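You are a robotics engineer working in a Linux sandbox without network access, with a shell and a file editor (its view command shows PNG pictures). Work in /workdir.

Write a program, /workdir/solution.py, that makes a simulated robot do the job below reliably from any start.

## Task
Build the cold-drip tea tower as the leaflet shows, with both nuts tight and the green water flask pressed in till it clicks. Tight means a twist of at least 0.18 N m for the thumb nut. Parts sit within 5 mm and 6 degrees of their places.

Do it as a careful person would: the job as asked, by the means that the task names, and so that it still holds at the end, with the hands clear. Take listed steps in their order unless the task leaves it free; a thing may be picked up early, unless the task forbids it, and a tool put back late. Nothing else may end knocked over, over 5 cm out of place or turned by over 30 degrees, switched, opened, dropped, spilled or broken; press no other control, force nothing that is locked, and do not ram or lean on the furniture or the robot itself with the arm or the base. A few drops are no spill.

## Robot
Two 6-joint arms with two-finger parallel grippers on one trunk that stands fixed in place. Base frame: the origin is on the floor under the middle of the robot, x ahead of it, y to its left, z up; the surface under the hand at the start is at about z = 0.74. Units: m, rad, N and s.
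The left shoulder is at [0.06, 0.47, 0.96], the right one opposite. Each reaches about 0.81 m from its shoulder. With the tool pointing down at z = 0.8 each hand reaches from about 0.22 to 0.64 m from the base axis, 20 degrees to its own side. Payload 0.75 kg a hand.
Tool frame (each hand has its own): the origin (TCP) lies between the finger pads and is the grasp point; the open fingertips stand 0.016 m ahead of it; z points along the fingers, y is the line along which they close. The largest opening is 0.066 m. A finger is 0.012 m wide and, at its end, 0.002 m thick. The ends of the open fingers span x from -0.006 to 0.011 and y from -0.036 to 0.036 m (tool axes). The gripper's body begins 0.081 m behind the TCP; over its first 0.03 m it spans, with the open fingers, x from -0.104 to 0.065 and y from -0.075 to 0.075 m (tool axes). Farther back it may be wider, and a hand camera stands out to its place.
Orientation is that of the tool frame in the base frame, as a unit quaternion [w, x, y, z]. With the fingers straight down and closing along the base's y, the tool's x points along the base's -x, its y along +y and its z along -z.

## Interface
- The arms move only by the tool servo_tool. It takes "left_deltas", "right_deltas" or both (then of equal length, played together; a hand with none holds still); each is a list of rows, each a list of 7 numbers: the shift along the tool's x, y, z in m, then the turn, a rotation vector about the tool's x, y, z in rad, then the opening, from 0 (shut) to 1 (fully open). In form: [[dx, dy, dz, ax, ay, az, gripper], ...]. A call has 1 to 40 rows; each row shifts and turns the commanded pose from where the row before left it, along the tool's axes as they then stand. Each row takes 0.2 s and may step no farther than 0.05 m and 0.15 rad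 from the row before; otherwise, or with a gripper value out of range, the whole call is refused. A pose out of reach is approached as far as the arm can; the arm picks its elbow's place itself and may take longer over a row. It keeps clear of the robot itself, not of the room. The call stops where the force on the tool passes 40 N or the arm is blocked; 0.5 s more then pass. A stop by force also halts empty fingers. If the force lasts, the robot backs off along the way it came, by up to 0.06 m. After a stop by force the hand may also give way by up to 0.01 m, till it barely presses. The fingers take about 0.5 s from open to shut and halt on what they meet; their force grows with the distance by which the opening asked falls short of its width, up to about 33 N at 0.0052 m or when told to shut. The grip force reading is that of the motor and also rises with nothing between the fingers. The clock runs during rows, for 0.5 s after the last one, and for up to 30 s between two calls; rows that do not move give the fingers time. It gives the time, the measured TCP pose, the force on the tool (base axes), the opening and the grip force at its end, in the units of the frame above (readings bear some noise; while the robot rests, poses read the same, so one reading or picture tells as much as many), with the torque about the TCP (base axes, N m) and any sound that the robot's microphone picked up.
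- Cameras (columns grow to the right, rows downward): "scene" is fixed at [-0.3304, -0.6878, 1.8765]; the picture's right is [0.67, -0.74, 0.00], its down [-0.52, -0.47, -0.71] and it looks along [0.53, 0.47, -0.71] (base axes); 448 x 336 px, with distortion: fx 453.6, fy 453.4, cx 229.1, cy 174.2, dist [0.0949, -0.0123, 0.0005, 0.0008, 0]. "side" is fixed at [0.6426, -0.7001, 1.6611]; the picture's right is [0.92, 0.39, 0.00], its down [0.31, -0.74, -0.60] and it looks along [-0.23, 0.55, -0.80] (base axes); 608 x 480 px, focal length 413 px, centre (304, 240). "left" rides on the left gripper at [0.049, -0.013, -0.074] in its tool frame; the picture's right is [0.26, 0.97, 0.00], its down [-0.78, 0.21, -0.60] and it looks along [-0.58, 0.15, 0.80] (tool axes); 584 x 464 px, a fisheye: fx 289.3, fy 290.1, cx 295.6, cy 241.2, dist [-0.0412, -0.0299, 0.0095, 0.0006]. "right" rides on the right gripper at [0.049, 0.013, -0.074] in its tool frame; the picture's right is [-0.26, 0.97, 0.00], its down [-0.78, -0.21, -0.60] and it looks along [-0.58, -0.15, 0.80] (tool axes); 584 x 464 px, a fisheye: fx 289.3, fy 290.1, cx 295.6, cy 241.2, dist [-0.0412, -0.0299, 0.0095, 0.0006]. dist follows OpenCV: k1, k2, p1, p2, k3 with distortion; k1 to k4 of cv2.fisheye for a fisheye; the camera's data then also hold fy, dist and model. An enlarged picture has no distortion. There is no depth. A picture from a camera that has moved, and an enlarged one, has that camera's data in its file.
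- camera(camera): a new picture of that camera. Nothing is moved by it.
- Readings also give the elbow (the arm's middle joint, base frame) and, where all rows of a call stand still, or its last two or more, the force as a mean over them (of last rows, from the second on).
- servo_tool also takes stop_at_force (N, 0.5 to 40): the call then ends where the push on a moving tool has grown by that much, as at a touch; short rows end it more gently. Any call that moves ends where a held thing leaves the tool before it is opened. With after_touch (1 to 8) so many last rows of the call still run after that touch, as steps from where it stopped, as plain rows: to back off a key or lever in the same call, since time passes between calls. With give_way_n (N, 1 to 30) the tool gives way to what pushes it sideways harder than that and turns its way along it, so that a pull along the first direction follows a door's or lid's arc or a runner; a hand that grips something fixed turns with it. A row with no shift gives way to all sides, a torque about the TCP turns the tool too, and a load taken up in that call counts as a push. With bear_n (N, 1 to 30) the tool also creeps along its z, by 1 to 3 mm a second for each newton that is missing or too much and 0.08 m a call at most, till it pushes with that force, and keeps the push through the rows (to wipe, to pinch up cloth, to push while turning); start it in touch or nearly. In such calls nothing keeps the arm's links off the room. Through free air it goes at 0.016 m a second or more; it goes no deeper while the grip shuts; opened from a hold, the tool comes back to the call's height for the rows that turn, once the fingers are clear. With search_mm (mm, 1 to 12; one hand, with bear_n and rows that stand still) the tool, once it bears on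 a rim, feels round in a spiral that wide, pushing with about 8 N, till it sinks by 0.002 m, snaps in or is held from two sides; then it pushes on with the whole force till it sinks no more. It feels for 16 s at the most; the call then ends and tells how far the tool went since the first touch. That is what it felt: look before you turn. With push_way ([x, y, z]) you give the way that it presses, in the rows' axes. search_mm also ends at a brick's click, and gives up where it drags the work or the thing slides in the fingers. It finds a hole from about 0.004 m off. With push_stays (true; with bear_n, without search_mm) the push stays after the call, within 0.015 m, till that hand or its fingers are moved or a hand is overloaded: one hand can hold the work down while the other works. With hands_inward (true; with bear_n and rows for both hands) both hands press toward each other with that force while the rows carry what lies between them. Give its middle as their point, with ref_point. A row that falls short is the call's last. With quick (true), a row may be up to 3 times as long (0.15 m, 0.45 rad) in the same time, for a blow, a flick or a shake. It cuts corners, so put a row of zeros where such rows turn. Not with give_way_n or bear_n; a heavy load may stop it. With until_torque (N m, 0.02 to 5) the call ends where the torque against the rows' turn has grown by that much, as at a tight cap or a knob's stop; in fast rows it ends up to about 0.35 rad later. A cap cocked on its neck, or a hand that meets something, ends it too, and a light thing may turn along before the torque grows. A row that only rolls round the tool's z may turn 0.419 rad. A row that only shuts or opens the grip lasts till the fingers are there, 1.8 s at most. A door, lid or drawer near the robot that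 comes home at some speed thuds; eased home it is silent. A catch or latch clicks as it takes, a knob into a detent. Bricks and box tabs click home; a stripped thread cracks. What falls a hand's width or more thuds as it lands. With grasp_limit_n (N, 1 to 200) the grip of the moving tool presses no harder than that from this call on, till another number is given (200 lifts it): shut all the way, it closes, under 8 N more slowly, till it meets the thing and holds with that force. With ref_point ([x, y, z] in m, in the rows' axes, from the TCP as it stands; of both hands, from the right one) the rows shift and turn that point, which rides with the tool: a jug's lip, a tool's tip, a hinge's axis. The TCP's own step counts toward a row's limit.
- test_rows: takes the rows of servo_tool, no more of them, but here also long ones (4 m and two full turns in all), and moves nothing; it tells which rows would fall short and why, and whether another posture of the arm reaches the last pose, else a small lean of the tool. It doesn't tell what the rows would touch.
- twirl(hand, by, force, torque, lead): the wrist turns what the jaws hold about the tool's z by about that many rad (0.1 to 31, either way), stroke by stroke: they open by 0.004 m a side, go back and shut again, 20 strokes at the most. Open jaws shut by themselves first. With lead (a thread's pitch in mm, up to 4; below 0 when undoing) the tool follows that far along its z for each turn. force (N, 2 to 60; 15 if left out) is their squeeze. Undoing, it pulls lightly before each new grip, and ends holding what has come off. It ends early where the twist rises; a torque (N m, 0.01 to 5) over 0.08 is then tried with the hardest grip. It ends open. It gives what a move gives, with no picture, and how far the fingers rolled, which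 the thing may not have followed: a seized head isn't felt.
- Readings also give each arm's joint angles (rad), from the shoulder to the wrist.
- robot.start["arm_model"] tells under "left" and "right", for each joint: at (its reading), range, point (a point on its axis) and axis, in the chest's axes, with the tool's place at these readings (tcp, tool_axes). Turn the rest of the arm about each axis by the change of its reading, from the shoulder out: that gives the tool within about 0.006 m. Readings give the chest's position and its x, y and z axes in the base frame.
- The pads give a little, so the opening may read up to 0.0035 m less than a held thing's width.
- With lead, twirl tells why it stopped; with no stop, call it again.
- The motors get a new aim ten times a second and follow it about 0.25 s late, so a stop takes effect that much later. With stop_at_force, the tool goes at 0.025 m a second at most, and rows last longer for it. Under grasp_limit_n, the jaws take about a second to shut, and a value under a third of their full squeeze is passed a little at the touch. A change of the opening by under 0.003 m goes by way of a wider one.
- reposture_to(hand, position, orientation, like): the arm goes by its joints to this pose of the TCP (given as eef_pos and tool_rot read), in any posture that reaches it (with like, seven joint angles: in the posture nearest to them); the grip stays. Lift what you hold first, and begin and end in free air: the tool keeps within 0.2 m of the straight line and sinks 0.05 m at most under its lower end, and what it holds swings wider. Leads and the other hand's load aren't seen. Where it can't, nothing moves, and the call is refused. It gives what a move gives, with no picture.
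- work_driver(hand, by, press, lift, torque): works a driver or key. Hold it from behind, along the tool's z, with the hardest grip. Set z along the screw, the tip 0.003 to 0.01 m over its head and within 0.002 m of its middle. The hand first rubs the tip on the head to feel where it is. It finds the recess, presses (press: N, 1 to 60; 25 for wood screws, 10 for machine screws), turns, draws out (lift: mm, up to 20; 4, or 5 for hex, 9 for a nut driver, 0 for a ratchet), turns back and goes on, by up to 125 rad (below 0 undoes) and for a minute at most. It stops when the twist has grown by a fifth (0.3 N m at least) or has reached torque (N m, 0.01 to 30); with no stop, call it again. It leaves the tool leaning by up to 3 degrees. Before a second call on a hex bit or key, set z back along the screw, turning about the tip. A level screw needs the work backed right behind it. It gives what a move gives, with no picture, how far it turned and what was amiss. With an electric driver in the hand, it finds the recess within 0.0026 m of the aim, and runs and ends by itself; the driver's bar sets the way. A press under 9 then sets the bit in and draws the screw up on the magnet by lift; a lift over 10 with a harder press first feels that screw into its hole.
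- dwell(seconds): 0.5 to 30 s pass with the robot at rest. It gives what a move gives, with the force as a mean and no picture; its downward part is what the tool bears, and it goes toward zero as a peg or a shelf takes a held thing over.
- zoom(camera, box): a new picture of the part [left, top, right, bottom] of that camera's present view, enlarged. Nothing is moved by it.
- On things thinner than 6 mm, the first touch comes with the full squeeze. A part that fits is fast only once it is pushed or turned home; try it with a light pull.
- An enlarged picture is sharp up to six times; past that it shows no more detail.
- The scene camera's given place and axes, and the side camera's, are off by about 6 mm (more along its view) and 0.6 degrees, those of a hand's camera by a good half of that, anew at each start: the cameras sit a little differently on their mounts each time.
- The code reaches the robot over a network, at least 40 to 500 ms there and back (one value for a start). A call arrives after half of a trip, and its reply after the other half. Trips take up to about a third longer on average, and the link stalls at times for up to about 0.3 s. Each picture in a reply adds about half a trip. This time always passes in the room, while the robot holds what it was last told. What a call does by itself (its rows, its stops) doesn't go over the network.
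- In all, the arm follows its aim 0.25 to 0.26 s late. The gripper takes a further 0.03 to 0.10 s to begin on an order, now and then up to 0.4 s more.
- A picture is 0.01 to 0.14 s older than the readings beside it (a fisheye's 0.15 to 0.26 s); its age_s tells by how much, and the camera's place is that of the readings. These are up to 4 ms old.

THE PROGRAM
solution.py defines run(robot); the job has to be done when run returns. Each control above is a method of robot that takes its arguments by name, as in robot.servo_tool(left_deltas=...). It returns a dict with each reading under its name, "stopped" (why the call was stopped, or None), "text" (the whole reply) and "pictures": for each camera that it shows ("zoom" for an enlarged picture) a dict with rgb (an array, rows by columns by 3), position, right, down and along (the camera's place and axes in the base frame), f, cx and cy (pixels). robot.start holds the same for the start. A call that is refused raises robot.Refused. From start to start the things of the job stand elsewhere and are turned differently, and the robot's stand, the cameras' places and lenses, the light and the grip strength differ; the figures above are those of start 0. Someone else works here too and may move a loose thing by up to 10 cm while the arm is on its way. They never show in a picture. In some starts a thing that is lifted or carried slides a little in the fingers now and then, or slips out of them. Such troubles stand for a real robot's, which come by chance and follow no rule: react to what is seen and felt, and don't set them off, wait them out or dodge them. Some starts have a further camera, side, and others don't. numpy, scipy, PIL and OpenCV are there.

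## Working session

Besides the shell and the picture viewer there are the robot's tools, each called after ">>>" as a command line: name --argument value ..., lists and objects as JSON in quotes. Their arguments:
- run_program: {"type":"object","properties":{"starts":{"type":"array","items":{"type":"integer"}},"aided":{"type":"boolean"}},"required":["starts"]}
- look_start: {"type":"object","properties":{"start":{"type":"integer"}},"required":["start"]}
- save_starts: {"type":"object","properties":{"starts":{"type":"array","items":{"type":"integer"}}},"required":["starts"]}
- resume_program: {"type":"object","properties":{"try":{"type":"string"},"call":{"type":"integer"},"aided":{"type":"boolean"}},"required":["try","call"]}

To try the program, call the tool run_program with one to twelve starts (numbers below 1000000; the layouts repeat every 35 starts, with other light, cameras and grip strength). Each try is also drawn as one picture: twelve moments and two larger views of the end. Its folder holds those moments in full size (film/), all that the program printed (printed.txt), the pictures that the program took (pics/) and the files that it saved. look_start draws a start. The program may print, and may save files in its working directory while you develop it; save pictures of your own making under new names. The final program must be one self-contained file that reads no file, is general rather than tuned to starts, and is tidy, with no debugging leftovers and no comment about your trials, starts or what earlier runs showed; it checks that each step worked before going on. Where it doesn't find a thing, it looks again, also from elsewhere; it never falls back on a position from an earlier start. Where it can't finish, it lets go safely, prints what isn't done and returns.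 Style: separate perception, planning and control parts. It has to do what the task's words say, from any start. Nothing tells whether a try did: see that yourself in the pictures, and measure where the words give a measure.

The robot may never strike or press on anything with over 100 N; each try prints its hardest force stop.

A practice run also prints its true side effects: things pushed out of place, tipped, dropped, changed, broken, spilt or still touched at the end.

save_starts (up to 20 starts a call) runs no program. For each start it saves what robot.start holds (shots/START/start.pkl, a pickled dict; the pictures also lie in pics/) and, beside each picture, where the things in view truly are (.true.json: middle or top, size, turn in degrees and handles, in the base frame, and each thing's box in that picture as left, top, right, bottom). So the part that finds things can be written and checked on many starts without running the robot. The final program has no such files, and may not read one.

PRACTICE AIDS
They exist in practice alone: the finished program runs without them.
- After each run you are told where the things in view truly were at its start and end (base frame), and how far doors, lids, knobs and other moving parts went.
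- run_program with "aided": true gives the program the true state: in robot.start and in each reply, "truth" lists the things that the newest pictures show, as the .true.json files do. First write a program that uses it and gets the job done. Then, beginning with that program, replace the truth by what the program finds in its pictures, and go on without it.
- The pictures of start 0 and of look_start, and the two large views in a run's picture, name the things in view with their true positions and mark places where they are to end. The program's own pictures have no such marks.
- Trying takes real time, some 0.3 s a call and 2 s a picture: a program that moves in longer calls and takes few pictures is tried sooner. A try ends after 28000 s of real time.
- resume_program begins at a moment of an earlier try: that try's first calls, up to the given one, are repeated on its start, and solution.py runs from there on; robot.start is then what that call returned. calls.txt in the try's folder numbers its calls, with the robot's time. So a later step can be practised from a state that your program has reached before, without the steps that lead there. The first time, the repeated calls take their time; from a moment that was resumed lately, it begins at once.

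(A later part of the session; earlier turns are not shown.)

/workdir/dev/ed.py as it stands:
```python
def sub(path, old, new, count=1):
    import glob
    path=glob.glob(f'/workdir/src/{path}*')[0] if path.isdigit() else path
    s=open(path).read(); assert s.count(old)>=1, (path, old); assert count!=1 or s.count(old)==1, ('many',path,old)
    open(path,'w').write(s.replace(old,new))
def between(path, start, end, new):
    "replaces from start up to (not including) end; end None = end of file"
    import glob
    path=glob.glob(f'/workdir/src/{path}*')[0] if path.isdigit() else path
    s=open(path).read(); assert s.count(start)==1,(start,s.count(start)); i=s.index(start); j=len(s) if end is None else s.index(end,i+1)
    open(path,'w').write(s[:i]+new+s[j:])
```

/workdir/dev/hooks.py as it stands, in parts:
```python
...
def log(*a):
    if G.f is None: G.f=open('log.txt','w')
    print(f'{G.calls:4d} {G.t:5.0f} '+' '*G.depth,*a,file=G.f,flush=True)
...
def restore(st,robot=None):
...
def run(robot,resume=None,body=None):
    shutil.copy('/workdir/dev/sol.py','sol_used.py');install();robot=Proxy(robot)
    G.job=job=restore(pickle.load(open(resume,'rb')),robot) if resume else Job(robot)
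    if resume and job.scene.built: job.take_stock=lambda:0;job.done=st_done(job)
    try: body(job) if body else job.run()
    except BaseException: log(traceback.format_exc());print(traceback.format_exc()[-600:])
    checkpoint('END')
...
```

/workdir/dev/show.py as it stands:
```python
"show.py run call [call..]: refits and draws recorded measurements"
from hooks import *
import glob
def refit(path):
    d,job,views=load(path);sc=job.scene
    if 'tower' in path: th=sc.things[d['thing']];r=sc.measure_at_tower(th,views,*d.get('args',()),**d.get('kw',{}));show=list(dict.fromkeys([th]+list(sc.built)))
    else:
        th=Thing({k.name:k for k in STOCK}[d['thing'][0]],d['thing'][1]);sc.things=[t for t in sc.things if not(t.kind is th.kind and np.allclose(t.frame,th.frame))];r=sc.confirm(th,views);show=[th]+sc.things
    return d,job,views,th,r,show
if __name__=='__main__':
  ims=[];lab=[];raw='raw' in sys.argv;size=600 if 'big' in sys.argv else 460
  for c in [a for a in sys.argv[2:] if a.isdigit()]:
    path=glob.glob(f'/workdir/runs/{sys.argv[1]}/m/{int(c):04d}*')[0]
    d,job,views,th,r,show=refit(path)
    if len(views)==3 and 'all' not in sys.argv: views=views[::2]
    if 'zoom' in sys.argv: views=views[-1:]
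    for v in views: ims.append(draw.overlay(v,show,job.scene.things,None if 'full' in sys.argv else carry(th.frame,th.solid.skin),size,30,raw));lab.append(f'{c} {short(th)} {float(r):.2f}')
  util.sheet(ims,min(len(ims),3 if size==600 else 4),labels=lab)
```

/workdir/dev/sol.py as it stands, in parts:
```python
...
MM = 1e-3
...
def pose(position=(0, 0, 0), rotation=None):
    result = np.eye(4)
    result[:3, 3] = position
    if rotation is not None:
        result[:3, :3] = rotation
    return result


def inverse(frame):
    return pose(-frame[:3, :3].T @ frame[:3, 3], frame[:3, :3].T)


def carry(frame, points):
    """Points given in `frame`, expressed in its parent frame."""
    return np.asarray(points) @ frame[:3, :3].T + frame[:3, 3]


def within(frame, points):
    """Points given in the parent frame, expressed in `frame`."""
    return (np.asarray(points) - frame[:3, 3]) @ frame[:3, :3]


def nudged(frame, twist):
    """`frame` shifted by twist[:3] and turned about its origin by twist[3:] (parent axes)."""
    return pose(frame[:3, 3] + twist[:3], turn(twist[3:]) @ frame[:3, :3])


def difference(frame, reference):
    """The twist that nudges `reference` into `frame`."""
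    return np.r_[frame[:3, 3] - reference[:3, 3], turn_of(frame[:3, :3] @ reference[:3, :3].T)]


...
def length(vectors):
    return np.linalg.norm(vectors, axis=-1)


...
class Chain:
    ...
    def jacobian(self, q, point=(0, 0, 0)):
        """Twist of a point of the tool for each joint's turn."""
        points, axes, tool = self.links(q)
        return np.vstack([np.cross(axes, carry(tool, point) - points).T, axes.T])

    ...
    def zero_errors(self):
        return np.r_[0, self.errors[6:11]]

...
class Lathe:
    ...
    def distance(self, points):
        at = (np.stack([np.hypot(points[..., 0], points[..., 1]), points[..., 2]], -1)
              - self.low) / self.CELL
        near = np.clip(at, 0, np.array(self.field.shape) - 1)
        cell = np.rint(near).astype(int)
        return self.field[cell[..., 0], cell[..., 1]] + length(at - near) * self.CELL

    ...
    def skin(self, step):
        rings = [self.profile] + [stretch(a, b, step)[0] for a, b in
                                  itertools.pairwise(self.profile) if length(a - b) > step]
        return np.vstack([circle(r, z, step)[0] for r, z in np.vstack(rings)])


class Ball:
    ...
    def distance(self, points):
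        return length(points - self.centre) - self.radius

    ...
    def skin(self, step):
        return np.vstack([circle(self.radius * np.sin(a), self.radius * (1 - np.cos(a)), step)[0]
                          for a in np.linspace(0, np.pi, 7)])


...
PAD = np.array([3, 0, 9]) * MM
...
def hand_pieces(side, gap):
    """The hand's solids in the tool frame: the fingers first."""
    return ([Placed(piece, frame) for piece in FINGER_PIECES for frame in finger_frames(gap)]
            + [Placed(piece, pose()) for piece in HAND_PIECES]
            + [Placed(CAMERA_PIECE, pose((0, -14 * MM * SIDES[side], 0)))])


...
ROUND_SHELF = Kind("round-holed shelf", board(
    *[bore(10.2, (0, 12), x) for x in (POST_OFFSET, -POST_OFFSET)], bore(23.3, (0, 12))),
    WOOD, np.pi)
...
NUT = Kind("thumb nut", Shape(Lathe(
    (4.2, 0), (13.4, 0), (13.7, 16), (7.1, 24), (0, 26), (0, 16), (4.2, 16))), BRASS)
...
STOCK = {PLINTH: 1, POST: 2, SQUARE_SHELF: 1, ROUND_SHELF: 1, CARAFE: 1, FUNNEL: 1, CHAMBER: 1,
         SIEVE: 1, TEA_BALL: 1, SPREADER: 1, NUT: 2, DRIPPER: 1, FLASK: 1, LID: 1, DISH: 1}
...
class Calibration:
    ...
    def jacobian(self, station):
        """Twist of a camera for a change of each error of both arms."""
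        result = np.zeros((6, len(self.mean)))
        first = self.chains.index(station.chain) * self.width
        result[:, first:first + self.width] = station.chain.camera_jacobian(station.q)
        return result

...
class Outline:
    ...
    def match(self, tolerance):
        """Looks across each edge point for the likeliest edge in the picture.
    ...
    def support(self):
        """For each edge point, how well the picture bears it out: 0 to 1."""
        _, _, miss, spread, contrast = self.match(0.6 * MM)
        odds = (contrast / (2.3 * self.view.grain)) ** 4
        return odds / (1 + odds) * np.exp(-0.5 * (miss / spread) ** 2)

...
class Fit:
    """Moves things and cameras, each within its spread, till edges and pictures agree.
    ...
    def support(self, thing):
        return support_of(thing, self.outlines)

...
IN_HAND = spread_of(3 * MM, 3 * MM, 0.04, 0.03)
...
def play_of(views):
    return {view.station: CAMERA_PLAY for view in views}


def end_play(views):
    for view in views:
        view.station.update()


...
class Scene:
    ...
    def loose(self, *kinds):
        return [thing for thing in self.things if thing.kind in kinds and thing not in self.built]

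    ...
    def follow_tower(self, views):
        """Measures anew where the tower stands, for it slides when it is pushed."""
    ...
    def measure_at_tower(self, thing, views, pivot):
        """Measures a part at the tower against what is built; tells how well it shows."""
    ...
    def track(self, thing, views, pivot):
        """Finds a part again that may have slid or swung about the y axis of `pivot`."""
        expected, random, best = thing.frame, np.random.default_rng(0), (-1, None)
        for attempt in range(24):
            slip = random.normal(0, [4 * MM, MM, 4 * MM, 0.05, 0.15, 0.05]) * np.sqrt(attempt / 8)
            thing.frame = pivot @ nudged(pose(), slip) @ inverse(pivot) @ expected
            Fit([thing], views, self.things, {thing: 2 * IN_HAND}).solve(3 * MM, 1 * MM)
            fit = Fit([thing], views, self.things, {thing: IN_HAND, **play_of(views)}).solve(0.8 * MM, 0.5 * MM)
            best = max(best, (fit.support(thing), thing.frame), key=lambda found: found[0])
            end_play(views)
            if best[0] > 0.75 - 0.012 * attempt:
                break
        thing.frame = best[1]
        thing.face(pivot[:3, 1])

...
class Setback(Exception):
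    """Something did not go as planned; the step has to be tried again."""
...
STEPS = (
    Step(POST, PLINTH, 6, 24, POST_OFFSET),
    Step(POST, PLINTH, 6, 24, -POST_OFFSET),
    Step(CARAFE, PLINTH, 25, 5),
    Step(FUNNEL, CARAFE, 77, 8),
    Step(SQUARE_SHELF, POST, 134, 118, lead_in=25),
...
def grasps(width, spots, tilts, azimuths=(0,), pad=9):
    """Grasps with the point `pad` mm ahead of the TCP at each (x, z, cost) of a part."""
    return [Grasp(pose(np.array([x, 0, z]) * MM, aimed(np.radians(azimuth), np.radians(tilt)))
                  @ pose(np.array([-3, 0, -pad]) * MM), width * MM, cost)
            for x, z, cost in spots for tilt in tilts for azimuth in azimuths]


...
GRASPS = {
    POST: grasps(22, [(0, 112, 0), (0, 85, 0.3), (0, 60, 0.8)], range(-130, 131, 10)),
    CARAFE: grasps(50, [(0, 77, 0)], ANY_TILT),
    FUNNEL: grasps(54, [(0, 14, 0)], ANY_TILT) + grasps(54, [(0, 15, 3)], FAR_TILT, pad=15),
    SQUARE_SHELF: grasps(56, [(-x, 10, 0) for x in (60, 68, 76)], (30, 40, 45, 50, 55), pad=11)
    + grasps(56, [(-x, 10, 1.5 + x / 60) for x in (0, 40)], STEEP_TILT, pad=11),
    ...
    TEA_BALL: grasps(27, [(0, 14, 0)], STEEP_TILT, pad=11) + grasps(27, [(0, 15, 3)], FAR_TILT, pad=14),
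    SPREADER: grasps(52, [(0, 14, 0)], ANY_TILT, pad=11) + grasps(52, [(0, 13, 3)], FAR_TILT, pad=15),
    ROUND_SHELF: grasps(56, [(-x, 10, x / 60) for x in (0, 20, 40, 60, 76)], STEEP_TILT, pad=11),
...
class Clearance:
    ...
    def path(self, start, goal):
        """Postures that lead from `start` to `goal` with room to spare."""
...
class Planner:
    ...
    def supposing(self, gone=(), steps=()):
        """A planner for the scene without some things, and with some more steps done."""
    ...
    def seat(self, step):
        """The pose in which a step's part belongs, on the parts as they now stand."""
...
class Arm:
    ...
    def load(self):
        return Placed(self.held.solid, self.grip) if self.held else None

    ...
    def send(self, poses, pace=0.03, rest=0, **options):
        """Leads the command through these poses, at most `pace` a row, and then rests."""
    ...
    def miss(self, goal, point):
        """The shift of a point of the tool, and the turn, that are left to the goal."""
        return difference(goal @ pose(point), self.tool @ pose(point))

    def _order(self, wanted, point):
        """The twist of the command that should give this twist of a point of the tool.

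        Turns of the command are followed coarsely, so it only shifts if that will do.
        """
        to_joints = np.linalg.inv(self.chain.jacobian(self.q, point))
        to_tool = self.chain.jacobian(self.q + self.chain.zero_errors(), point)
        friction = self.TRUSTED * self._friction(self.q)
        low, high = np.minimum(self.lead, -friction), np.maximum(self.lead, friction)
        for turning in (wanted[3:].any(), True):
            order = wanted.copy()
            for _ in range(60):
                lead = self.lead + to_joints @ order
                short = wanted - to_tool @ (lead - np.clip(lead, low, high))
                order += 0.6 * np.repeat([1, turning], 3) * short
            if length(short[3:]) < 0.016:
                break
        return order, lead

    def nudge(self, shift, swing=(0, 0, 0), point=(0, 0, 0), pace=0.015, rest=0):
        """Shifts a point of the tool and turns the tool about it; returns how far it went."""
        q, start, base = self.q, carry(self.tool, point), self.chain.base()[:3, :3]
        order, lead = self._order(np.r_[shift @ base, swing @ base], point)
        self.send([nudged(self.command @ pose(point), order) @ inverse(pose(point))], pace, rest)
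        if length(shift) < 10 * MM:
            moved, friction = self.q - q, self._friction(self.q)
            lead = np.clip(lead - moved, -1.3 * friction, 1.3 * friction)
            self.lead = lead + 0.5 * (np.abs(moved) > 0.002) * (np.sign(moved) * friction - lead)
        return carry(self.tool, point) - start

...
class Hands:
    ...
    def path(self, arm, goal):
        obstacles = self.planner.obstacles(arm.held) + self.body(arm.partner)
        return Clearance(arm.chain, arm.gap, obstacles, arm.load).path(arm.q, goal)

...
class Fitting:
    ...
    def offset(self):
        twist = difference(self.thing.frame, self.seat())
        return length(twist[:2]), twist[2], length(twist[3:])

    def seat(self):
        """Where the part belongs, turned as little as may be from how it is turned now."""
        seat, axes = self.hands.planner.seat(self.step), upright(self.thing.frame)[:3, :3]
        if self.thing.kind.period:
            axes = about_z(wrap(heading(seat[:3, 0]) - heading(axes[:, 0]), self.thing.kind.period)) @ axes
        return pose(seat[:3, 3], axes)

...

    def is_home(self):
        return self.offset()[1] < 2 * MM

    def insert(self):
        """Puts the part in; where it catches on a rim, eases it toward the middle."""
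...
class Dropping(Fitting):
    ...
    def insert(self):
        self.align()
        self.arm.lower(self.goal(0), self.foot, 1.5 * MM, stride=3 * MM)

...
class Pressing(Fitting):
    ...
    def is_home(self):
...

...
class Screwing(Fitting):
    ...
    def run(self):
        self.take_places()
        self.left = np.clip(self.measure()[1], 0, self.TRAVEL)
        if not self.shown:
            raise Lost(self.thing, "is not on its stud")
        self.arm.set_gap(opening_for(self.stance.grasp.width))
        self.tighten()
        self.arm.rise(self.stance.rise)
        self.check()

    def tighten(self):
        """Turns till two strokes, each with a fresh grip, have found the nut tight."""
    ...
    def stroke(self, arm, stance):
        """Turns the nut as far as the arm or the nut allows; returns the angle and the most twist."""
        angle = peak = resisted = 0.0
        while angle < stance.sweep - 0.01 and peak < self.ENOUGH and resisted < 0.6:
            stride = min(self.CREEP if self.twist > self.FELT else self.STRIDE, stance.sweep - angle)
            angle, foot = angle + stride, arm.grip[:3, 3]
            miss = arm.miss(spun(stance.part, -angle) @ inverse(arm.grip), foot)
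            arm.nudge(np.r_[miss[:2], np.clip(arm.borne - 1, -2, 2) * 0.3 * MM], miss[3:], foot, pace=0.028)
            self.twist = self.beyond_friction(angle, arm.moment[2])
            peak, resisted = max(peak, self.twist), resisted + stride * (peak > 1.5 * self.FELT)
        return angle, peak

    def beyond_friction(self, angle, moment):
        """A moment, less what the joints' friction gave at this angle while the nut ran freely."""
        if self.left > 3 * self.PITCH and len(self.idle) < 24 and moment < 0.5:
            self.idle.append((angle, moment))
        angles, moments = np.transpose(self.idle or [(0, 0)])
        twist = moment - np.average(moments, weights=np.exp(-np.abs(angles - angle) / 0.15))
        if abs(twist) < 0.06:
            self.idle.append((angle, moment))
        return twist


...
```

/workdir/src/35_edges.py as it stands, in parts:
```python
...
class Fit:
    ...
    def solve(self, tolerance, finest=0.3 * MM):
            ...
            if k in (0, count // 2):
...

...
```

```bash
cd /workdir; ./lg 026_start49 | grep "plan fit spreader" | cut -c1-200; cat src/20_parts.py | sed -n 1,157p
```

```text
 563 864 plan fit spreader r c0.7 t60 at [445 -334 762] q[0.4 0.7 2.5 -0 -1.1 -0] > r c1.9 t60 at [569 47 978] q[0.7 1 0.6 0.8 0.8 -1]
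 733 1056 plan fit spreader r c1.7 t60 at [450 -332 762] q[0.4 0.7 2.5 -0 -1.1 -0] > r c2.9 t60 at [569 47 978] q[0.7 1 0.6 0.8 0.8 -1]

# ======================================================================================
# Geometry: the robot's body
# ======================================================================================

FINGER = Hull([(x, y, z) for x, z, ys in (
    (-3, 16, (0, 2)), (9, 16, (0, 2)), (-21, -38, (5, 23)), (20, -38, (5, 23)),
    (-27, -58, (7, 27)), (23, -58, (7, 27)), (-21, -80, (8, 27)), (21, -80, (8, 27))) for y in ys])
PAD = np.array([3, 0, 9]) * MM
FINGER_PIECES = (FINGER, box((15, 30), (6, 27), (-64, -44)))
HAND_PIECES = (
    box((-20, 20), (-76, 76), (-110, -80)),
    box((-34, 34), (-34, 34), (-225, -85)),
    Hull([(x, y, z) for x, z in ((-35, -110), (-88, -94), (-103, -100), (-113, -122), (-72, -144),
                                 (-35, -137)) for y in (-24, 24)]))
CAMERA_PIECE = Hull([(x, y, z) for x, z in ((30, -86), (58, -76), (66, -87), (53, -99), (30, -94))
                     for y in (-12, 12)])
ARM_PIECE = box((-30, 30), (-34, 34), (-30, 300))
PLATFORM = box((-400, 205), (-700, 700), (600, 835))


def finger_frames(gap):
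    """The frames of the two fingers in the tool frame; one is the other's mirror image."""
    return [pose((0, side * gap / 2, 0), np.diag([1, side, 1])) for side in (1, -1)]


def hand_pieces(side, gap):
    """The hand's solids in the tool frame: the fingers first."""
    return ([Placed(piece, frame) for piece in FINGER_PIECES for frame in finger_frames(gap)]
            + [Placed(piece, pose()) for piece in HAND_PIECES]
            + [Placed(CAMERA_PIECE, pose((0, -14 * MM * SIDES[side], 0)))])


def arm_pieces(chain, q, gap):
    """The solids of a hand, its forearm and its upper arm in the base frame."""
    tool = chain.tool(q)
    return ([Placed(piece.solid, tool @ piece.frame) for piece in hand_pieces(chain.side, gap)]
            + [Placed(ARM_PIECE, frame) for frame in chain.limbs(q)])


# ======================================================================================
# Geometry: the parts
# ======================================================================================

POST_OFFSET = 68
WOOD = (0.33, -0.3, -0.3)
BRASS = (0.22, -0.65, -0.25)


def resting(shape, tilt):
    """The pose in which a shape, tilted about its y, touches the floor with its middle over the origin."""
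    axes = about_y(tilt)
    return pose((-(axes @ shape.middle)[0], 0, -(shape.skin @ axes[2]).min()), axes)


class Kind:
    """What is known of a kind of part beforehand.

    `tint` is its colour against the mat's, as the logarithms of red/green, blue/green and
    brightness. `period` is the least turn that leaves it the same: 0 if it is round.
    `rest` is how it is laid out on the table.
    """

    def __init__(self, name, shape, tint, period=0.0, tilt=0.0):
        self.name, self.shape, self.period = name, shape, period
        self.tint, self.rest = np.array(tint), resting(shape, tilt)

    def rests(self):
        """All the ways in which it may come to lie after a fall."""
        if 0 < self.period < 2 * np.pi or isinstance(self.shape.solids[0], Ball):
            return [self.rest]
        section = np.mgrid[-0.04:0:0.5 * MM, 0:1, 0:0.1:0.5 * MM].reshape(3, -1).T
        section = section[self.shape.distance(section) <= 0][:, ::2]
        centre = [0, np.average(section[:, 1], weights=section[:, 0])]
        outline = np.vstack([section, section * [-1, 1]]) - centre
        corners = outline[ConvexHull(outline).vertices]
        sides = unit(np.roll(corners, -1, 0) - corners)
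        steady = np.maximum((unit(corners) * sides).sum(1), -(unit(np.roll(corners, -1, 0)) * sides).sum(1)) < -0.12
        return [resting(self.shape, tilt) for tilt in np.sort(heading(sides[steady])) if tilt > -0.01]


def square(width, heights, x=0.0, bevel=0.0):
    return Prism((width, width), heights, bevel, x, bevel)


def board(*holes):
    return Shape(Prism((180, 56), (0, 12), 8.5, bevel=1), holes=holes)


PLINTH = Kind("marble plinth", Shape(
    Prism((190, 110), (0, 30), 12, bevel=2),
    holes=[bore(64, (25, 30))] + [hole for x in (POST_OFFSET, -POST_OFFSET) for hole in (
        square(16.6, (6, 28.4), x), Countersink((19.8, 19.8), (28.4, 30), x=x))]),
    (-0.04, -0.17, -0.05), np.pi)
POST = Kind("post", Shape(
    square(16, (0, 26), bevel=0.7), square(22, (24, 134), bevel=0.5),
    square(16, (132, 252), bevel=0.5), Lathe((0, 250), (3.9, 250), (3.9, 276.5), (0, 277))),
    WOOD, np.pi / 2, tilt=np.pi / 2)
SQUARE_SHELF = Kind("square-holed shelf", board(
    *[square(17.4, (0, 12), x) for x in (POST_OFFSET, -POST_OFFSET)], bore(37.6, (0, 12))),
    WOOD, np.pi)
ROUND_SHELF = Kind("round-holed shelf", board(
    *[bore(10.2, (0, 12), x) for x in (POST_OFFSET, -POST_OFFSET)], bore(23.3, (0, 12))),
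    WOOD, np.pi)
CARAFE = Kind("glass carafe", Shape(Lathe(
    (0, 0), (27.5, 0), (30.5, 2), (30.5, 52), (25, 66), (25, 85), (21.5, 85), (21.5, 66), (27, 52),
    (27, 5), (0, 5))), (-0.04, -0.06, -0.15))
FUNNEL = Kind("china funnel", Shape(Lathe(
    (4, 0), (20, 0), (21, 8), (27, 8), (27, 20), (26, 20), (4, 7))), (0.11, -0.15, 0.25))
CHAMBER = Kind("leaf chamber", Shape(Lathe(
    (0, 0), (17, 0), (17.5, 14.5), (27, 14.5), (27, 75), (23.3, 75), (23.3, 20), (0, 18))),
    (0.43, -0.63, -0.4))
SIEVE = Kind("sieve", Shape(Lathe(
    (0, 0), (20.7, 0), (22, 2), (22, 48), (27, 48), (27, 57), (26, 58), (18.8, 58), (18.8, 48),
    (20.5, 46), (20.5, 4), (0, 4))), (0.08, -0.12, -0.05))
TEA_BALL = Kind("tea ball", Shape(Ball(13.5)), (0.03, -0.46, -0.25))
SPREADER = Kind("drip spreader", Shape(Lathe(
    (0, 0), (16.5, 0), (17.5, 6.5), (26, 6.5), (26, 17), (23, 17), (20, 11), (0, 8))), (-0.15, 0.2, -0.1))
NUT = Kind("thumb nut", Shape(Lathe(
    (4.2, 0), (13.4, 0), (13.7, 16), (7.1, 24), (0, 26), (0, 16), (4.2, 16))), BRASS)
KNOB = Kind("dripper's knob", Shape(Placed(
    Lathe((0, 20), (2.3, 20), (2.3, 28), (5.7, 28), (5.7, 33.2), (0, 33.2)),
    pose(UP * 26.3 * MM, about_x(np.pi / 2)))), (0, 0, -0.8))
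DRIPPER = Kind("brass dripper", Shape(Lathe(
    (0, 0), (9.7, 0), (11, 2), (11, 18), (22, 18), (22, 40), (17.4, 40), (16.2, 39), (16.2, 27.3),
    (0, 27.3)), *KNOB.shape.solids), BRASS, 2 * np.pi)
FLASK = Kind("green water flask", Shape(Lathe(
    (0, 0), (15.5, 0), (15.3, 15), (30, 30), (30, 88), (26.5, 88), (26.5, 30.5), (3, 15), (0, 15))),
    (-0.39, -0.4, -0.25))
LID = Kind("walnut lid", Shape(
    Lathe((0, 0), (23, 0), (25, 8), (0, 8)), Prism((60, 60), (7, 13), 30, bevel=1),
    Prism((16.6, 16.6), (10, 27), 8.3, bevel=1.2)), WOOD)
DISH = Kind("tiny dish", Shape(Lathe(
    (0, 0), (18, 0), (27.5, 12), (25.5, 12), (17, 3), (0, 3))), (0.05, -0.17, 0.35))
STOCK = {PLINTH: 1, POST: 2, SQUARE_SHELF: 1, ROUND_SHELF: 1, CARAFE: 1, FUNNEL: 1, CHAMBER: 1,
         SIEVE: 1, TEA_BALL: 1, SPREADER: 1, NUT: 2, DRIPPER: 1, FLASK: 1, LID: 1, DISH: 1}


class Thing(Placed):
    """A part, and where it is believed to be."""

    def __init__(self, kind, frame):
        super().__init__(kind.shape, frame)
        self.kind = kind

    def spin_like(self, frame):
        """Turns a round part about its own axis till it is as near to `frame` as may be."""
        if not self.kind.period:
            self.frame = spun(self.frame, heading(frame[:3, 0] @ self.frame[:3, :3]))

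    def face(self, way):
        """Turns a post, which is too slim for its turn to show, square to what holds it."""
        if self.kind is POST:
            self.frame = spun(self.frame, wrap(heading(way @ self.frame[:3, :3]), POST.period))
```

```bash
cd /workdir; grep -n -A32 "def hand_pieces" src/*.py | cut -d- -f3- | cut -c1-160; grep -n "^PAD\|^FINGER\|^HAND" src/*.py
```

```text
src/20_parts.py:27:def hand_pieces(side, gap):
    """The hand's solids in the tool frame: the fingers first."""
    return ([Placed(piece, frame) for piece in FINGER_PIECES for frame in finger_frames(gap)]
            + [Placed(piece, pose()) for piece in HAND_PIECES]
            + [Placed(CAMERA_PIECE, pose((0, -14 * MM * SIDES[side], 0)))])


def arm_pieces(chain, q, gap):
    """The solids of a hand, its forearm and its upper arm in the base frame."""
    tool = chain.tool(q)
    return ([Placed(piece.solid, tool @ piece.frame) for piece in hand_pieces(chain.side, gap)]
            + [Placed(ARM_PIECE, frame) for frame in chain.limbs(q)])


# ======================================================================================
# Geometry: the parts
# ======================================================================================

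POST_OFFSET = 68
WOOD = (0.33, -0.3, -0.3)
BRASS = (0.22, -0.65, -0.25)


def resting(shape, tilt):
    """The pose in which a shape, tilted about its y, touches the floor with its middle over the origin."""
    axes = about_y(tilt)
    return pose((-(axes @ shape.middle)[0], 0, -(shape.skin @ axes[2]).min()), axes)


class Kind:
    """What is known of a kind of part beforehand.

    `tint` is its colour against the mat's, as the logarithms of red/green, blue/green and
src/10_geometry.py:123:HAND_LENGTH = 0.1998
src/20_parts.py:6:FINGER = Hull([(x, y, z) for x, z, ys in (
src/20_parts.py:9:PAD = np.array([3, 0, 9]) * MM
src/20_parts.py:10:FINGER_PIECES = (FINGER, box((15, 30), (6, 27), (-64, -44)))
src/20_parts.py:11:HAND_PIECES = (
src/50_plan.py:90:HANDOVER = np.array([0.4, 0.0])  # both arms reach here
```

```bash
cd /workdir; cat > dev/fing.py <<'E'
import hooks,pickle,numpy as np
from sol import *
job=hooks.restore(pickle.load(open('runs/026_start49/ck/'+sorted(__import__('os').listdir('runs/026_start49/ck'),key=lambda s:int(s[:-4]))[0],'rb')))
P=job.planner;loose=job.scene.loose(*STOCK)
for i,st in enumerate(STEPS):
    L=P.supposing(loose,STEPS[:i]);seat=L.seat(st);out={}
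    for g in GRASPS[st.kind]:
        T=seat@g.frame
        if abs(T[2,1])>.14 or T[2,2]>.4: continue
        pts=np.vstack([carry(T@p.frame,p.solid.skin(2*MM)) for p in hand_pieces('left',g.width)[:2]])
        pts=pts[within(T,pts)[:,2]>-0.02]
        d=min(t.distance(pts).min() for t in L.scene.built if t.kind is st.support or st.kind is NUT and t.kind is ROUND_SHELF)
        tilt=round(np.degrees(np.arccos(-T[2,2]))*(1 if T[2,0]<=0 else -1))
        out.setdefault((round(carry(g.frame,PAD*[1,0,0]+[0,0,0.011])[2]*1e3/5)*5,g.cost),{})[tilt]=round(d*1e3,1)
    print(st.kind.name)
    for k,v in out.items():
        v={a:b for a,b in sorted(v.items()) if b<3}
        if v: print('   ',k,' '.join(f'{a}:{b}' for a,b in v.items()))
E
./p dev/fing.py; grep -h "plan fit" runs/02[3-6]_*/log.txt | awk '{print $5,$8}' | sort | uniq -c | awk '{a[$2]=a[$2]" "$3"x"$1} END{for(k in a) print k,a[k]}'
```

```text
post
post
glass carafe
china funnel
    (15, 0) -90:2.5 -80:2.5 -70:2.3 -60:2.3 -50:2.0 50:2.0 60:2.3 70:2.3 80:2.5 90:2.5
    (10, 0) -40:2.0 -30:2.0 -20:2.0 -10:2.0 0:2.0 10:2.0 20:2.0 30:2.0 40:2.0
    (15, 3) -53:2.7 53:2.7
    (20, 3) -50:2.9 50:2.9
square-holed shelf
leaf chamber
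sieve
    (55, 0) -90:0.5 -80:0.6 -70:0.8 -60:0.3 -50:0.3 -40:0.3 -30:0.8 -20:1.3 -10:2.1 10:2.1 20:1.3 30:0.8 40:0.3 50:0.3 60:0.3 70:0.8 80:1.1 90:0.9
tea ball
drip spreader
    (15, 0) -90:-0.1 -80:0.3 -70:0.4 -60:-0.1 -50:-0.1 -40:-0.1 -30:0.4 -20:0.8 -10:1.6 0:2.5 10:1.6 20:0.8 30:0.4 40:-0.1 50:-0.1 60:-0.1 70:0.4 80:0.7 90:0.6
    (15, 3) -53:1.0 -50:1.3 44:1.5 47:1.5 50:1.3 53:1.0
round-holed shelf
thumb nut
thumb nut
    (10, 0) -90:0.6
brass dripper
    (30, 0) -90:-4.9 -80:0.3 90:-0.3
green water flask
walnut lid
sieve  t-50x3 t-60x7 t20x3 t30x1 t40x1 t50x1 t80x4
funnel  t-0x1 t-40x4 t50x11 t60x3
round  t20x2 t30x1 t40x3 t50x13
nut  t-0x1 t-20x1 t-27x1 t-30x6 t-35x1 t-38x1 t-39x1 t-4x1 t-40x6 t-42x2 t-43x1 t-47x2 t11x1 t20x7 t30x3 t40x10 t50x6 t60x2
flask  t-60x6 t40x2 t60x1 t80x1
ball  t-30x1 t-40x2 t10x1 t20x2 t30x7 t40x5 t50x1
lid  t-40x1 t-50x4 t50x1 t60x2 t65x1
squar  t40x1 t45x2 t50x7 t55x11
spreader  t-30x1 t-40x10 t-62x1 t-73x1 t-80x1 t-90x1 t20x1 t30x1 t40x2 t50x2 t60x3 t68x1
chamber  t-50x2 t-60x10 t70x1 t80x6
dripper  t-40x1 t30x1 t40x4 t50x4 t60x2
post  t-0x6 t-10x8 t-2x1 t-20x7 t0x3 t10x6 t20x11 t31x1
carafe  t-50x1 t-60x16 t70x2 t80x3 t90x1
```

```bash
cd /workdir; cat > /tmp/e.py <<'E'
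import sys; sys.path.insert(0,'/workdir/dev')
from ed import *
sub('60','''        to_joints = np.linalg.inv(self.chain.jacobian(self.q, point))
        to_tool = self.chain.jacobian(self.q + self.chain.zero_errors(), point)
''','''        midway = self.q + np.linalg.solve(self.chain.jacobian(self.q, point), wanted) / 2
        to_joints = np.linalg.inv(self.chain.jacobian(midway, point))
        to_tool = self.chain.jacobian(midway + self.chain.zero_errors(), point)
''')
sub('60','''        """Shifts a point of the tool and turns the tool about it; returns how far it went."""
''','''        """Shifts a point of the tool and turns the tool about it; returns how far it went.

        Before a turn, the joints that reverse are given their lead, so that all start together.
        """
''')
sub('60','''        order, lead = self._order(np.r_[shift @ base, swing @ base], point)
        self.send([nudged(self.command @ pose(point), order) @ inverse(pose(point))], pace, rest)
''','''        wanted = np.r_[shift @ base, swing @ base]
        order, lead = self._order(wanted, point)
        reversing = length(wanted[3:]) > 0.03 and length((order - wanted)[:3]) > 4 * MM
        self.send([nudged(self.command @ pose(point), twist) @ inverse(pose(point))
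                   for twist in [order - wanted] * int(reversing) + [order]], pace, rest)
''')
sub('50','SPREADER: grasps(52, [(0, 14, 0)]','SPREADER: grasps(52, [(0, 15, 0)]')
sub('70','''    def is_home(self):
        return self.offset()[1] < 2 * MM
''','''    def is_home(self):
        """With a sieve or a spreader, the fingertips may meet the rim below before it is quite down."""
        return self.offset()[1] < (4.5 if self.thing.kind in (SIEVE, SPREADER) else 2) * MM
''')
sub('70','''            arm.nudge(np.r_[miss[:2], np.clip(arm.borne - 1, -2, 2) * 0.3 * MM], miss[3:], foot, pace=0.028)
''','''            lift = np.clip(arm.borne - 1, -2, 2) * 0.3 * MM + min(miss[2] + 1.5 * MM, 0)
            arm.nudge(np.r_[miss[:2], lift], miss[3:], foot, pace=0.028)
''')
sub('70','self.idle or [(0, 0)]','self.idle or [(0, 0.05)]')
sub('70','''        self.tighten()
        self.arm.rise''','''        try:
            self.tighten()
        except Lost:
            raise Setback("the fingers slipped off the nut") from None
        self.arm.rise''')
E
python /tmp/e.py; ls runs/026_start49/m | grep squar; ./lg 026_start49 | grep "measure squar" | cut -c1-200; sed -n '/^class Fit/,/^class Overview/p' src/35_edges.py
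```

```text
0268_confirm_squar.pkl
0290_confirm_squar.pkl
0293_confirm_squar.pkl
0307_tower_squar.pkl
0324_confirm_squar.pkl
0326_confirm_squar.pkl
0340_tower_squar.pkl
0354_confirm_squar.pkl
0356_confirm_squar.pkl
0370_tower_squar.pkl
0379_tower_squar.pkl
0384_tower_squar.pkl
0410_tower_squar.pkl
0418_tower_squar.pkl
 307 501 measure squar 0.42 change [-0.4 -6.9 -8.2 82.8 12.9 -20.9] off seat [2.4 -6.3 154.3 88.9 14.1 -15.5] true [583 50 1039] y-90.0 t6
 340 560 measure squar 0.41 change [1.5 -7.2 -7.9 84.9 -19.9 -16.4] off seat [2 -5.9 158.9 90.3 -31 -16.1] true [581 51 1045] y-90.0 t6
 370 616 measure squar 0.73 change [1.9 -1 -4.9 58 -22.2 8.8] off seat [2.9 -0.9 160.2 64.4 -27.7 16.4] true [581 49 1046] y-90.0 t3
 379 629 measure squar 0.75 change [-1.6 -0.1 0.9 -11.3 6 -14.7] off seat [-1.2 -0.2 125.2 -14.7 -3 -16.7] true [578 50 1010] y-91.0 t1
 384 634 measure squar 0.75 change [-0.5 -0.2 -0.2 -3.7 1.4 -1.6] off seat [-0.8 -0.7 119.5 -1.7 0.1 -5.6] true [579 49 1005] y-90.0 t1
 410 660 measure squar 0.75 change [-0.9 -1.4 0 1.7 13.5 -5.3] off seat [-0.2 -0.7 1.9 -25.6 -2.8 -9.4] true [581 49 888] y-90.0 t1
 418 668 measure squar 0.75 change [-1.2 1.4 0.5 -4.7 -2.4 -2.6] off seat [0.1 -0.3 0.5 -4.7 -2.4 -1.4] true [580 50 886] y-90.0 t0
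class Fit:
    """Moves things and cameras, each within its spread, till edges and pictures agree.

    `spreads` gives for each thing and station that may move six standard deviations: of the
    shift of its middle and of its turn, in base axes. If the things are `stacked`, they all
    move with the first one.
    """

    def __init__(self, things, views, screens, spreads, calibration=None, stacked=False):
        self.things, self.views, self.screens, self.calibration = things, views, screens, calibration
        self.movers = {body: body for body in spreads} | dict.fromkeys(things * stacked, things[0])
        self.slots = {body: slice(6 * i, 6 * i + 6) for i, body in enumerate(spreads)}
        self.prior = np.diag(np.concatenate(list(spreads.values())) ** -2.0)
        self.moved = np.zeros(len(self.prior))
        self.arms = slice(len(self.prior), None)
        if calibration:
            self.prior = block_diag(self.prior, calibration.information)
            self.moved = np.r_[self.moved, calibration.values() - calibration.mean]
        self.outlines = []

    def solve(self, tolerance, finest=0.3 * MM):
        count = 3 + int(3 * np.log(tolerance / finest))
        for k, tolerance in enumerate(np.r_[np.geomspace(tolerance, finest, count), finest]):
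            if k in (0, count // 2):
                self.outlines = outlines_of(self.things, self.views, self.screens)
            self._step(tolerance)
        return self

    def support(self, thing):
        return support_of(thing, self.outlines)

    def _step(self, tolerance):
        information, pull = self.prior.copy(), -self.prior @ self.moved
        for outline in self.outlines:
            thing, view = outline.thing, outline.view
            places, rates, miss, spread, contrast = outline.match(tolerance)
            rows = np.zeros((len(miss), len(pull)))
            by_camera = -np.c_[rates, np.cross(places - view.eye, rates)]
            if mover := self.movers.get(thing):
                rows[:, self.slots[mover]] = np.c_[rates, np.cross(places - mover.middle, rates)]
            if view.station in self.slots:
                rows[:, self.slots[view.station]] = by_camera
            elif self.calibration:
                rows[:, self.arms] = by_camera @ self.calibration.jacobian(view.station)
            weighted = rows.T * (clearness(contrast) / (1 + (miss / spread) ** 2) ** 2 / spread ** 2 / 2)
            information += weighted @ rows
            pull += weighted @ miss
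        step = np.linalg.solve(information, pull)
        self.moved += step
        motions = {body: nudged(pose(body.middle), step[slot]) @ pose(-body.middle)
                   for body, slot in self.slots.items()}
        for body, mover in self.movers.items():
            body.frame = motions[mover] @ body.frame
        if self.calibration:
            self.calibration.shift(step[self.arms], self.views)


def spread_of(level, height, tilt, yaw):
    return np.array([level, level, height, tilt, tilt, yaw])


# ======================================================================================
# Perception: finding parts on the table
# ======================================================================================

def tint_of(tone):
    return np.stack([tone[..., 0] - tone[..., 1], tone[..., 2] - tone[..., 1], tone[..., 1]], -1)


class Overview:
```

```bash
cd /workdir; cat > dev/trk.py <<'E'
import hooks,sys,time,numpy as np
from sol import *
for f in sys.argv[1:]:
    d,job,views=hooks.load(f);sc=job.scene;t=sc.things[d['thing']];pivot=d['args'][0]
    whole=[v for v in views if v.fisheye is not None];sc.follow_tower(whole);E=t.frame
    print(f,len(whole))
    for a in np.arange(-.2,.21,.04):
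        t.frame=pivot@nudged(pose(),np.array([0,0,0,0,a,0]))@inverse(pivot)@E
        Fit([t], whole, sc.things, {t: 2 * IN_HAND}).solve(3 * MM, 1 * MM);m=difference(t.frame,E)*1e3
        fit = Fit([t], whole, sc.things, {t: IN_HAND, **play_of(whole)}).solve(0.8 * MM, 0.5 * MM)
        print(f'{a:.2f} {fit.support(t):.2f}',m,difference(t.frame,E)*1e3);end_play(whole)
E
./p dev/trk.py runs/026_start49/m/0307_tower_squar.pkl runs/026_start49/m/0340_tower_squar.pkl
```

```text
runs/026_start49/m/0307_tower_squar.pkl 2
-0.20 0.25 [   2.7   -1.4   15.1 -201.5  -12.9   32.1] [   3.1   -0.9   15.  -199.7  -16.    37.6]
-0.16 0.24 [   0.1    0.    12.8 -162.1  -20.5    4.9] [   0.2   -0.3   12.8 -163.7  -23.9    4.9]
-0.12 0.33 [  -0.    -0.8    9.4 -109.5   -4.6    1.2] [  -0.3   -1.     9.5 -107.9    7.8   -0.8]
-0.08 0.32 [ -0.6   0.4   6.8 -80.3 -13.5  -9.5] [ -0.1   0.3   7.  -79.   -7.3  -4.4]
-0.04 0.29 [  0.7  -0.8   2.8 -31.    3.5  13.8] [  1.1  -1.4   2.8 -31.1   3.6  12.2]
0.00 0.31 [ 0.2 -0.4 -0.4  4.5  4.4 31.3] [ 0.3 -0.6 -0.3  3.   0.7 28.4]
0.04 0.37 [ 1.1  0.1 -4.2 42.6 -1.7 46.5] [ 1.7  0.3 -4.1 44.2 -8.5 52.4]
0.08 0.75 [ -2.7   0.   -7.4  86.7  -3.2 -10.6] [-2.   0.2 -7.5 90.8 -3.1  0.2]
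0.12 0.73 [  1.8   1.   -9.6 106.9  -9.2  24.8] [  1.    0.7  -9.4 104.9  -7.1  18.9]
0.16 0.38 [ -1.    1.2 -12.4 150.   19.1  -6.7] [  0.1   1.3 -12.7 151.9  12.8   2.5]
0.20 0.36 [ -2.5   1.7 -14.  169.6  15.  -31.6] [ -2.4   1.9 -14.1 169.6  10.4 -34.3]
runs/026_start49/m/0340_tower_squar.pkl 2
-0.20 0.32 [  -0.7   -1.2   14.8 -199.9   21.1   -1.2] [  -0.6   -1.4   14.7 -201.3   16.    -4. ]
-0.16 0.34 [   0.3   -1.4   10.9 -152.5  -16.3   10. ] [   0.5   -1.2   10.7 -151.1  -15.9   15.4]
-0.12 0.29 [   0.7   -2.3    8.7 -122.5  -31.2   15.7] [   0.5   -2.5    8.6 -123.8  -35.4   11.7]
-0.08 0.24 [  1.1  -1.3   5.8 -75.1 -14.   29.5] [  1.3  -1.4   5.5 -74.3 -14.8  29.7]
-0.04 0.28 [  1.8  -0.8   2.1 -26.5  -7.5  40.3] [  1.9  -1.1   1.9 -26.8 -10.8  41.5]
0.00 0.30 [-0.8 -1.1 -0.1 -4.7  7.7  5. ] [-0.4 -1.1 -0.2 -8.  13.4  8.5]
0.04 0.33 [ 2.8  0.3 -5.1 60.2 -4.4 50. ] [ 2.2  0.2 -5.1 59.5 -9.7 47.5]
0.08 0.68 [ -0.8   0.4  -6.4  85.2 -14.6 -15.3] [ -0.1   0.5  -6.6  87.2 -18.4  -7.3]
0.12 0.68 [ -0.6   0.4  -6.5  84.6 -15.1 -14.4] [ -0.    0.5  -6.7  86.9 -19.5  -7.3]
0.16 0.34 [ -2.    1.5 -10.1 139.7  -7.8 -49.1] [ -2.7   1.6  -9.7 137.   -8.3 -60.5]
0.20 0.31 [ -1.1   3.  -13.4 180.9  20.8 -14.5] [ -1.2   3.  -13.2 176.6  17.6 -19.2]
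```

```bash
cd /workdir; cat > /tmp/e.py <<'E'
import sys; sys.path.insert(0,'/workdir/dev')
from ed import *
sub('40','''        expected, random, best = thing.frame, np.random.default_rng(0), (-1, None)
        for attempt in range(24):
            slip = random.normal(0, [4 * MM, MM, 4 * MM, 0.05, 0.15, 0.05]) * np.sqrt(attempt / 8)
            thing.frame = pivot @ nudged(pose(), slip) @ inverse(pivot) @ expected
''','''        expected, best = thing.frame, (-1, None)
        swing = min(8 * MM / length(carry(expected, thing.solid.skin) - pivot[:3, 3]).max(), 0.15)
        droops = np.outer([0, 1, -1, 2, -2, 3, -3], [0, 0, 0, 0, swing, 0])
        slides = np.random.default_rng(0).normal(0, [5 * MM, MM, 5 * MM, swing / 3, swing, swing / 3], (24, 6))
        for attempt, slip in enumerate([*droops, *slides]):
            origin = best[1] if attempt >= len(droops) and attempt % 2 else expected
            thing.frame = pivot @ nudged(pose(), slip) @ inverse(pivot) @ origin
''')
sub('40','0.75 - 0.012 * attempt','0.75 - 0.009 * attempt')
E
python /tmp/e.py; cat > dev/remeasure.py <<'E'
import hooks,sys,time,glob,re,numpy as np
from sol import *
rows=[]
for lg in sorted(glob.glob('runs/026_*/log.txt')):
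    for l in open(lg):
        m=re.match(r'\s*(\d+)\s+\d+\s+measure (\w+) ([\d.]+) change \[([^\]]*)\]',l)
        if m:
            ch=np.array(m[4].split(),float);rows.append((lg[:-7]+f'm/{int(m[1]):04d}_tower_{m[2]}.pkl',float(m[3]),ch))
print(len(rows))
sel=[r for r in rows if r[1]<.62 or length(r[2][:3])>4 or length(r[2][3:5])>70]
print(len(sel));t0=time.time()
for f,s,ch in sel[int(sys.argv[1])::2]:
    d,job,views=hooks.load(f);sc=job.scene;t=sc.things[d['thing']];E=t.frame
    s2=sc.measure_at_tower(t,views,d['args'][0]);c2=difference(t.frame,E)*1e3
    if abs(s2-s)>.05 or length((c2-ch)[:3])>1 or s2<.5: print(f[9:],s,round(s2,2),ch,c2)
print(time.time()-t0)
E
./p -c "import hooks"; (./q dev/remeasure.py 0 > /tmp/r0 & ./q dev/remeasure.py 1 > /tmp/r1; wait); cat /tmp/r0 /tmp/r1 | sed 's/  */ /g'
```

```text
958
10
start49/m/0307_tower_squar.pkl 0.42 0.78 [ -0.4 -6.9 -8.2 82.8 12.9 -20.9] [ 1.8 0.1 -9.1 103.4 -13.2 20.4]
start49/m/0370_tower_squar.pkl 0.73 0.79 [ 1.9 -1. -4.9 58. -22.2 8.8] [ 0.5 -0.4 -4.3 50.8 -14.9 2.7]
start5/m/0626_tower_nut.pkl 0.34 0.36 [ -0.6 -0.1 -1. 80.4 -87.5 2. ] [ -0.5 -1.2 -0.2 28.5 -117.7 -63.4]
8.704791784286499
958
10
start49/m/0167_tower_post.pkl 0.56 0.69 [-0.2 -0.9 -2. -5.7 -1.6 -0. ] [-0.2 -0.8 0.1 -4.9 -0.4 -0. ]
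start49/m/0340_tower_squar.pkl 0.41 0.75 [ 1.5 -7.2 -7.9 84.9 -19.9 -16.4] [ 0.5 0.4 -7. 91.5 -16.8 0.8]
start49/m/1289_tower_nut.pkl 0.36 0.55 [ -3.7 -3. 4.9 -56. -122.4 42.4] [ -3.3 0.6 -12.7 -82.2 -182.4 -15. ]
12.225331544876099
```

```bash
cd /workdir; ./lg 026_start49 1283 1300 | grep -vE "nudge|travel|repos|lower|gap" | cut -c1-200; ./q dev/show.py 026_start49 1289 raw
```

```text
1283 1852 CHECKPOINT STEP thumb nut real 2401 cpu 248 22:56
1283 1852 turning l c1.0 t47 sw90 at [563 121 1044] q[-0.8 0.6 0.9 0.7 1.1 -1.2]
1289 1858 measure nut 0.36 change [-3.7 -3 4.9 -56 -122.4 42.4] off seat [-3.9 -2.8 12.1 -53.4 -123.6 -0] true [603 117 1023] y95.0 t90
1289 1858 SETBACK do the thumb nut is not on its stud
```

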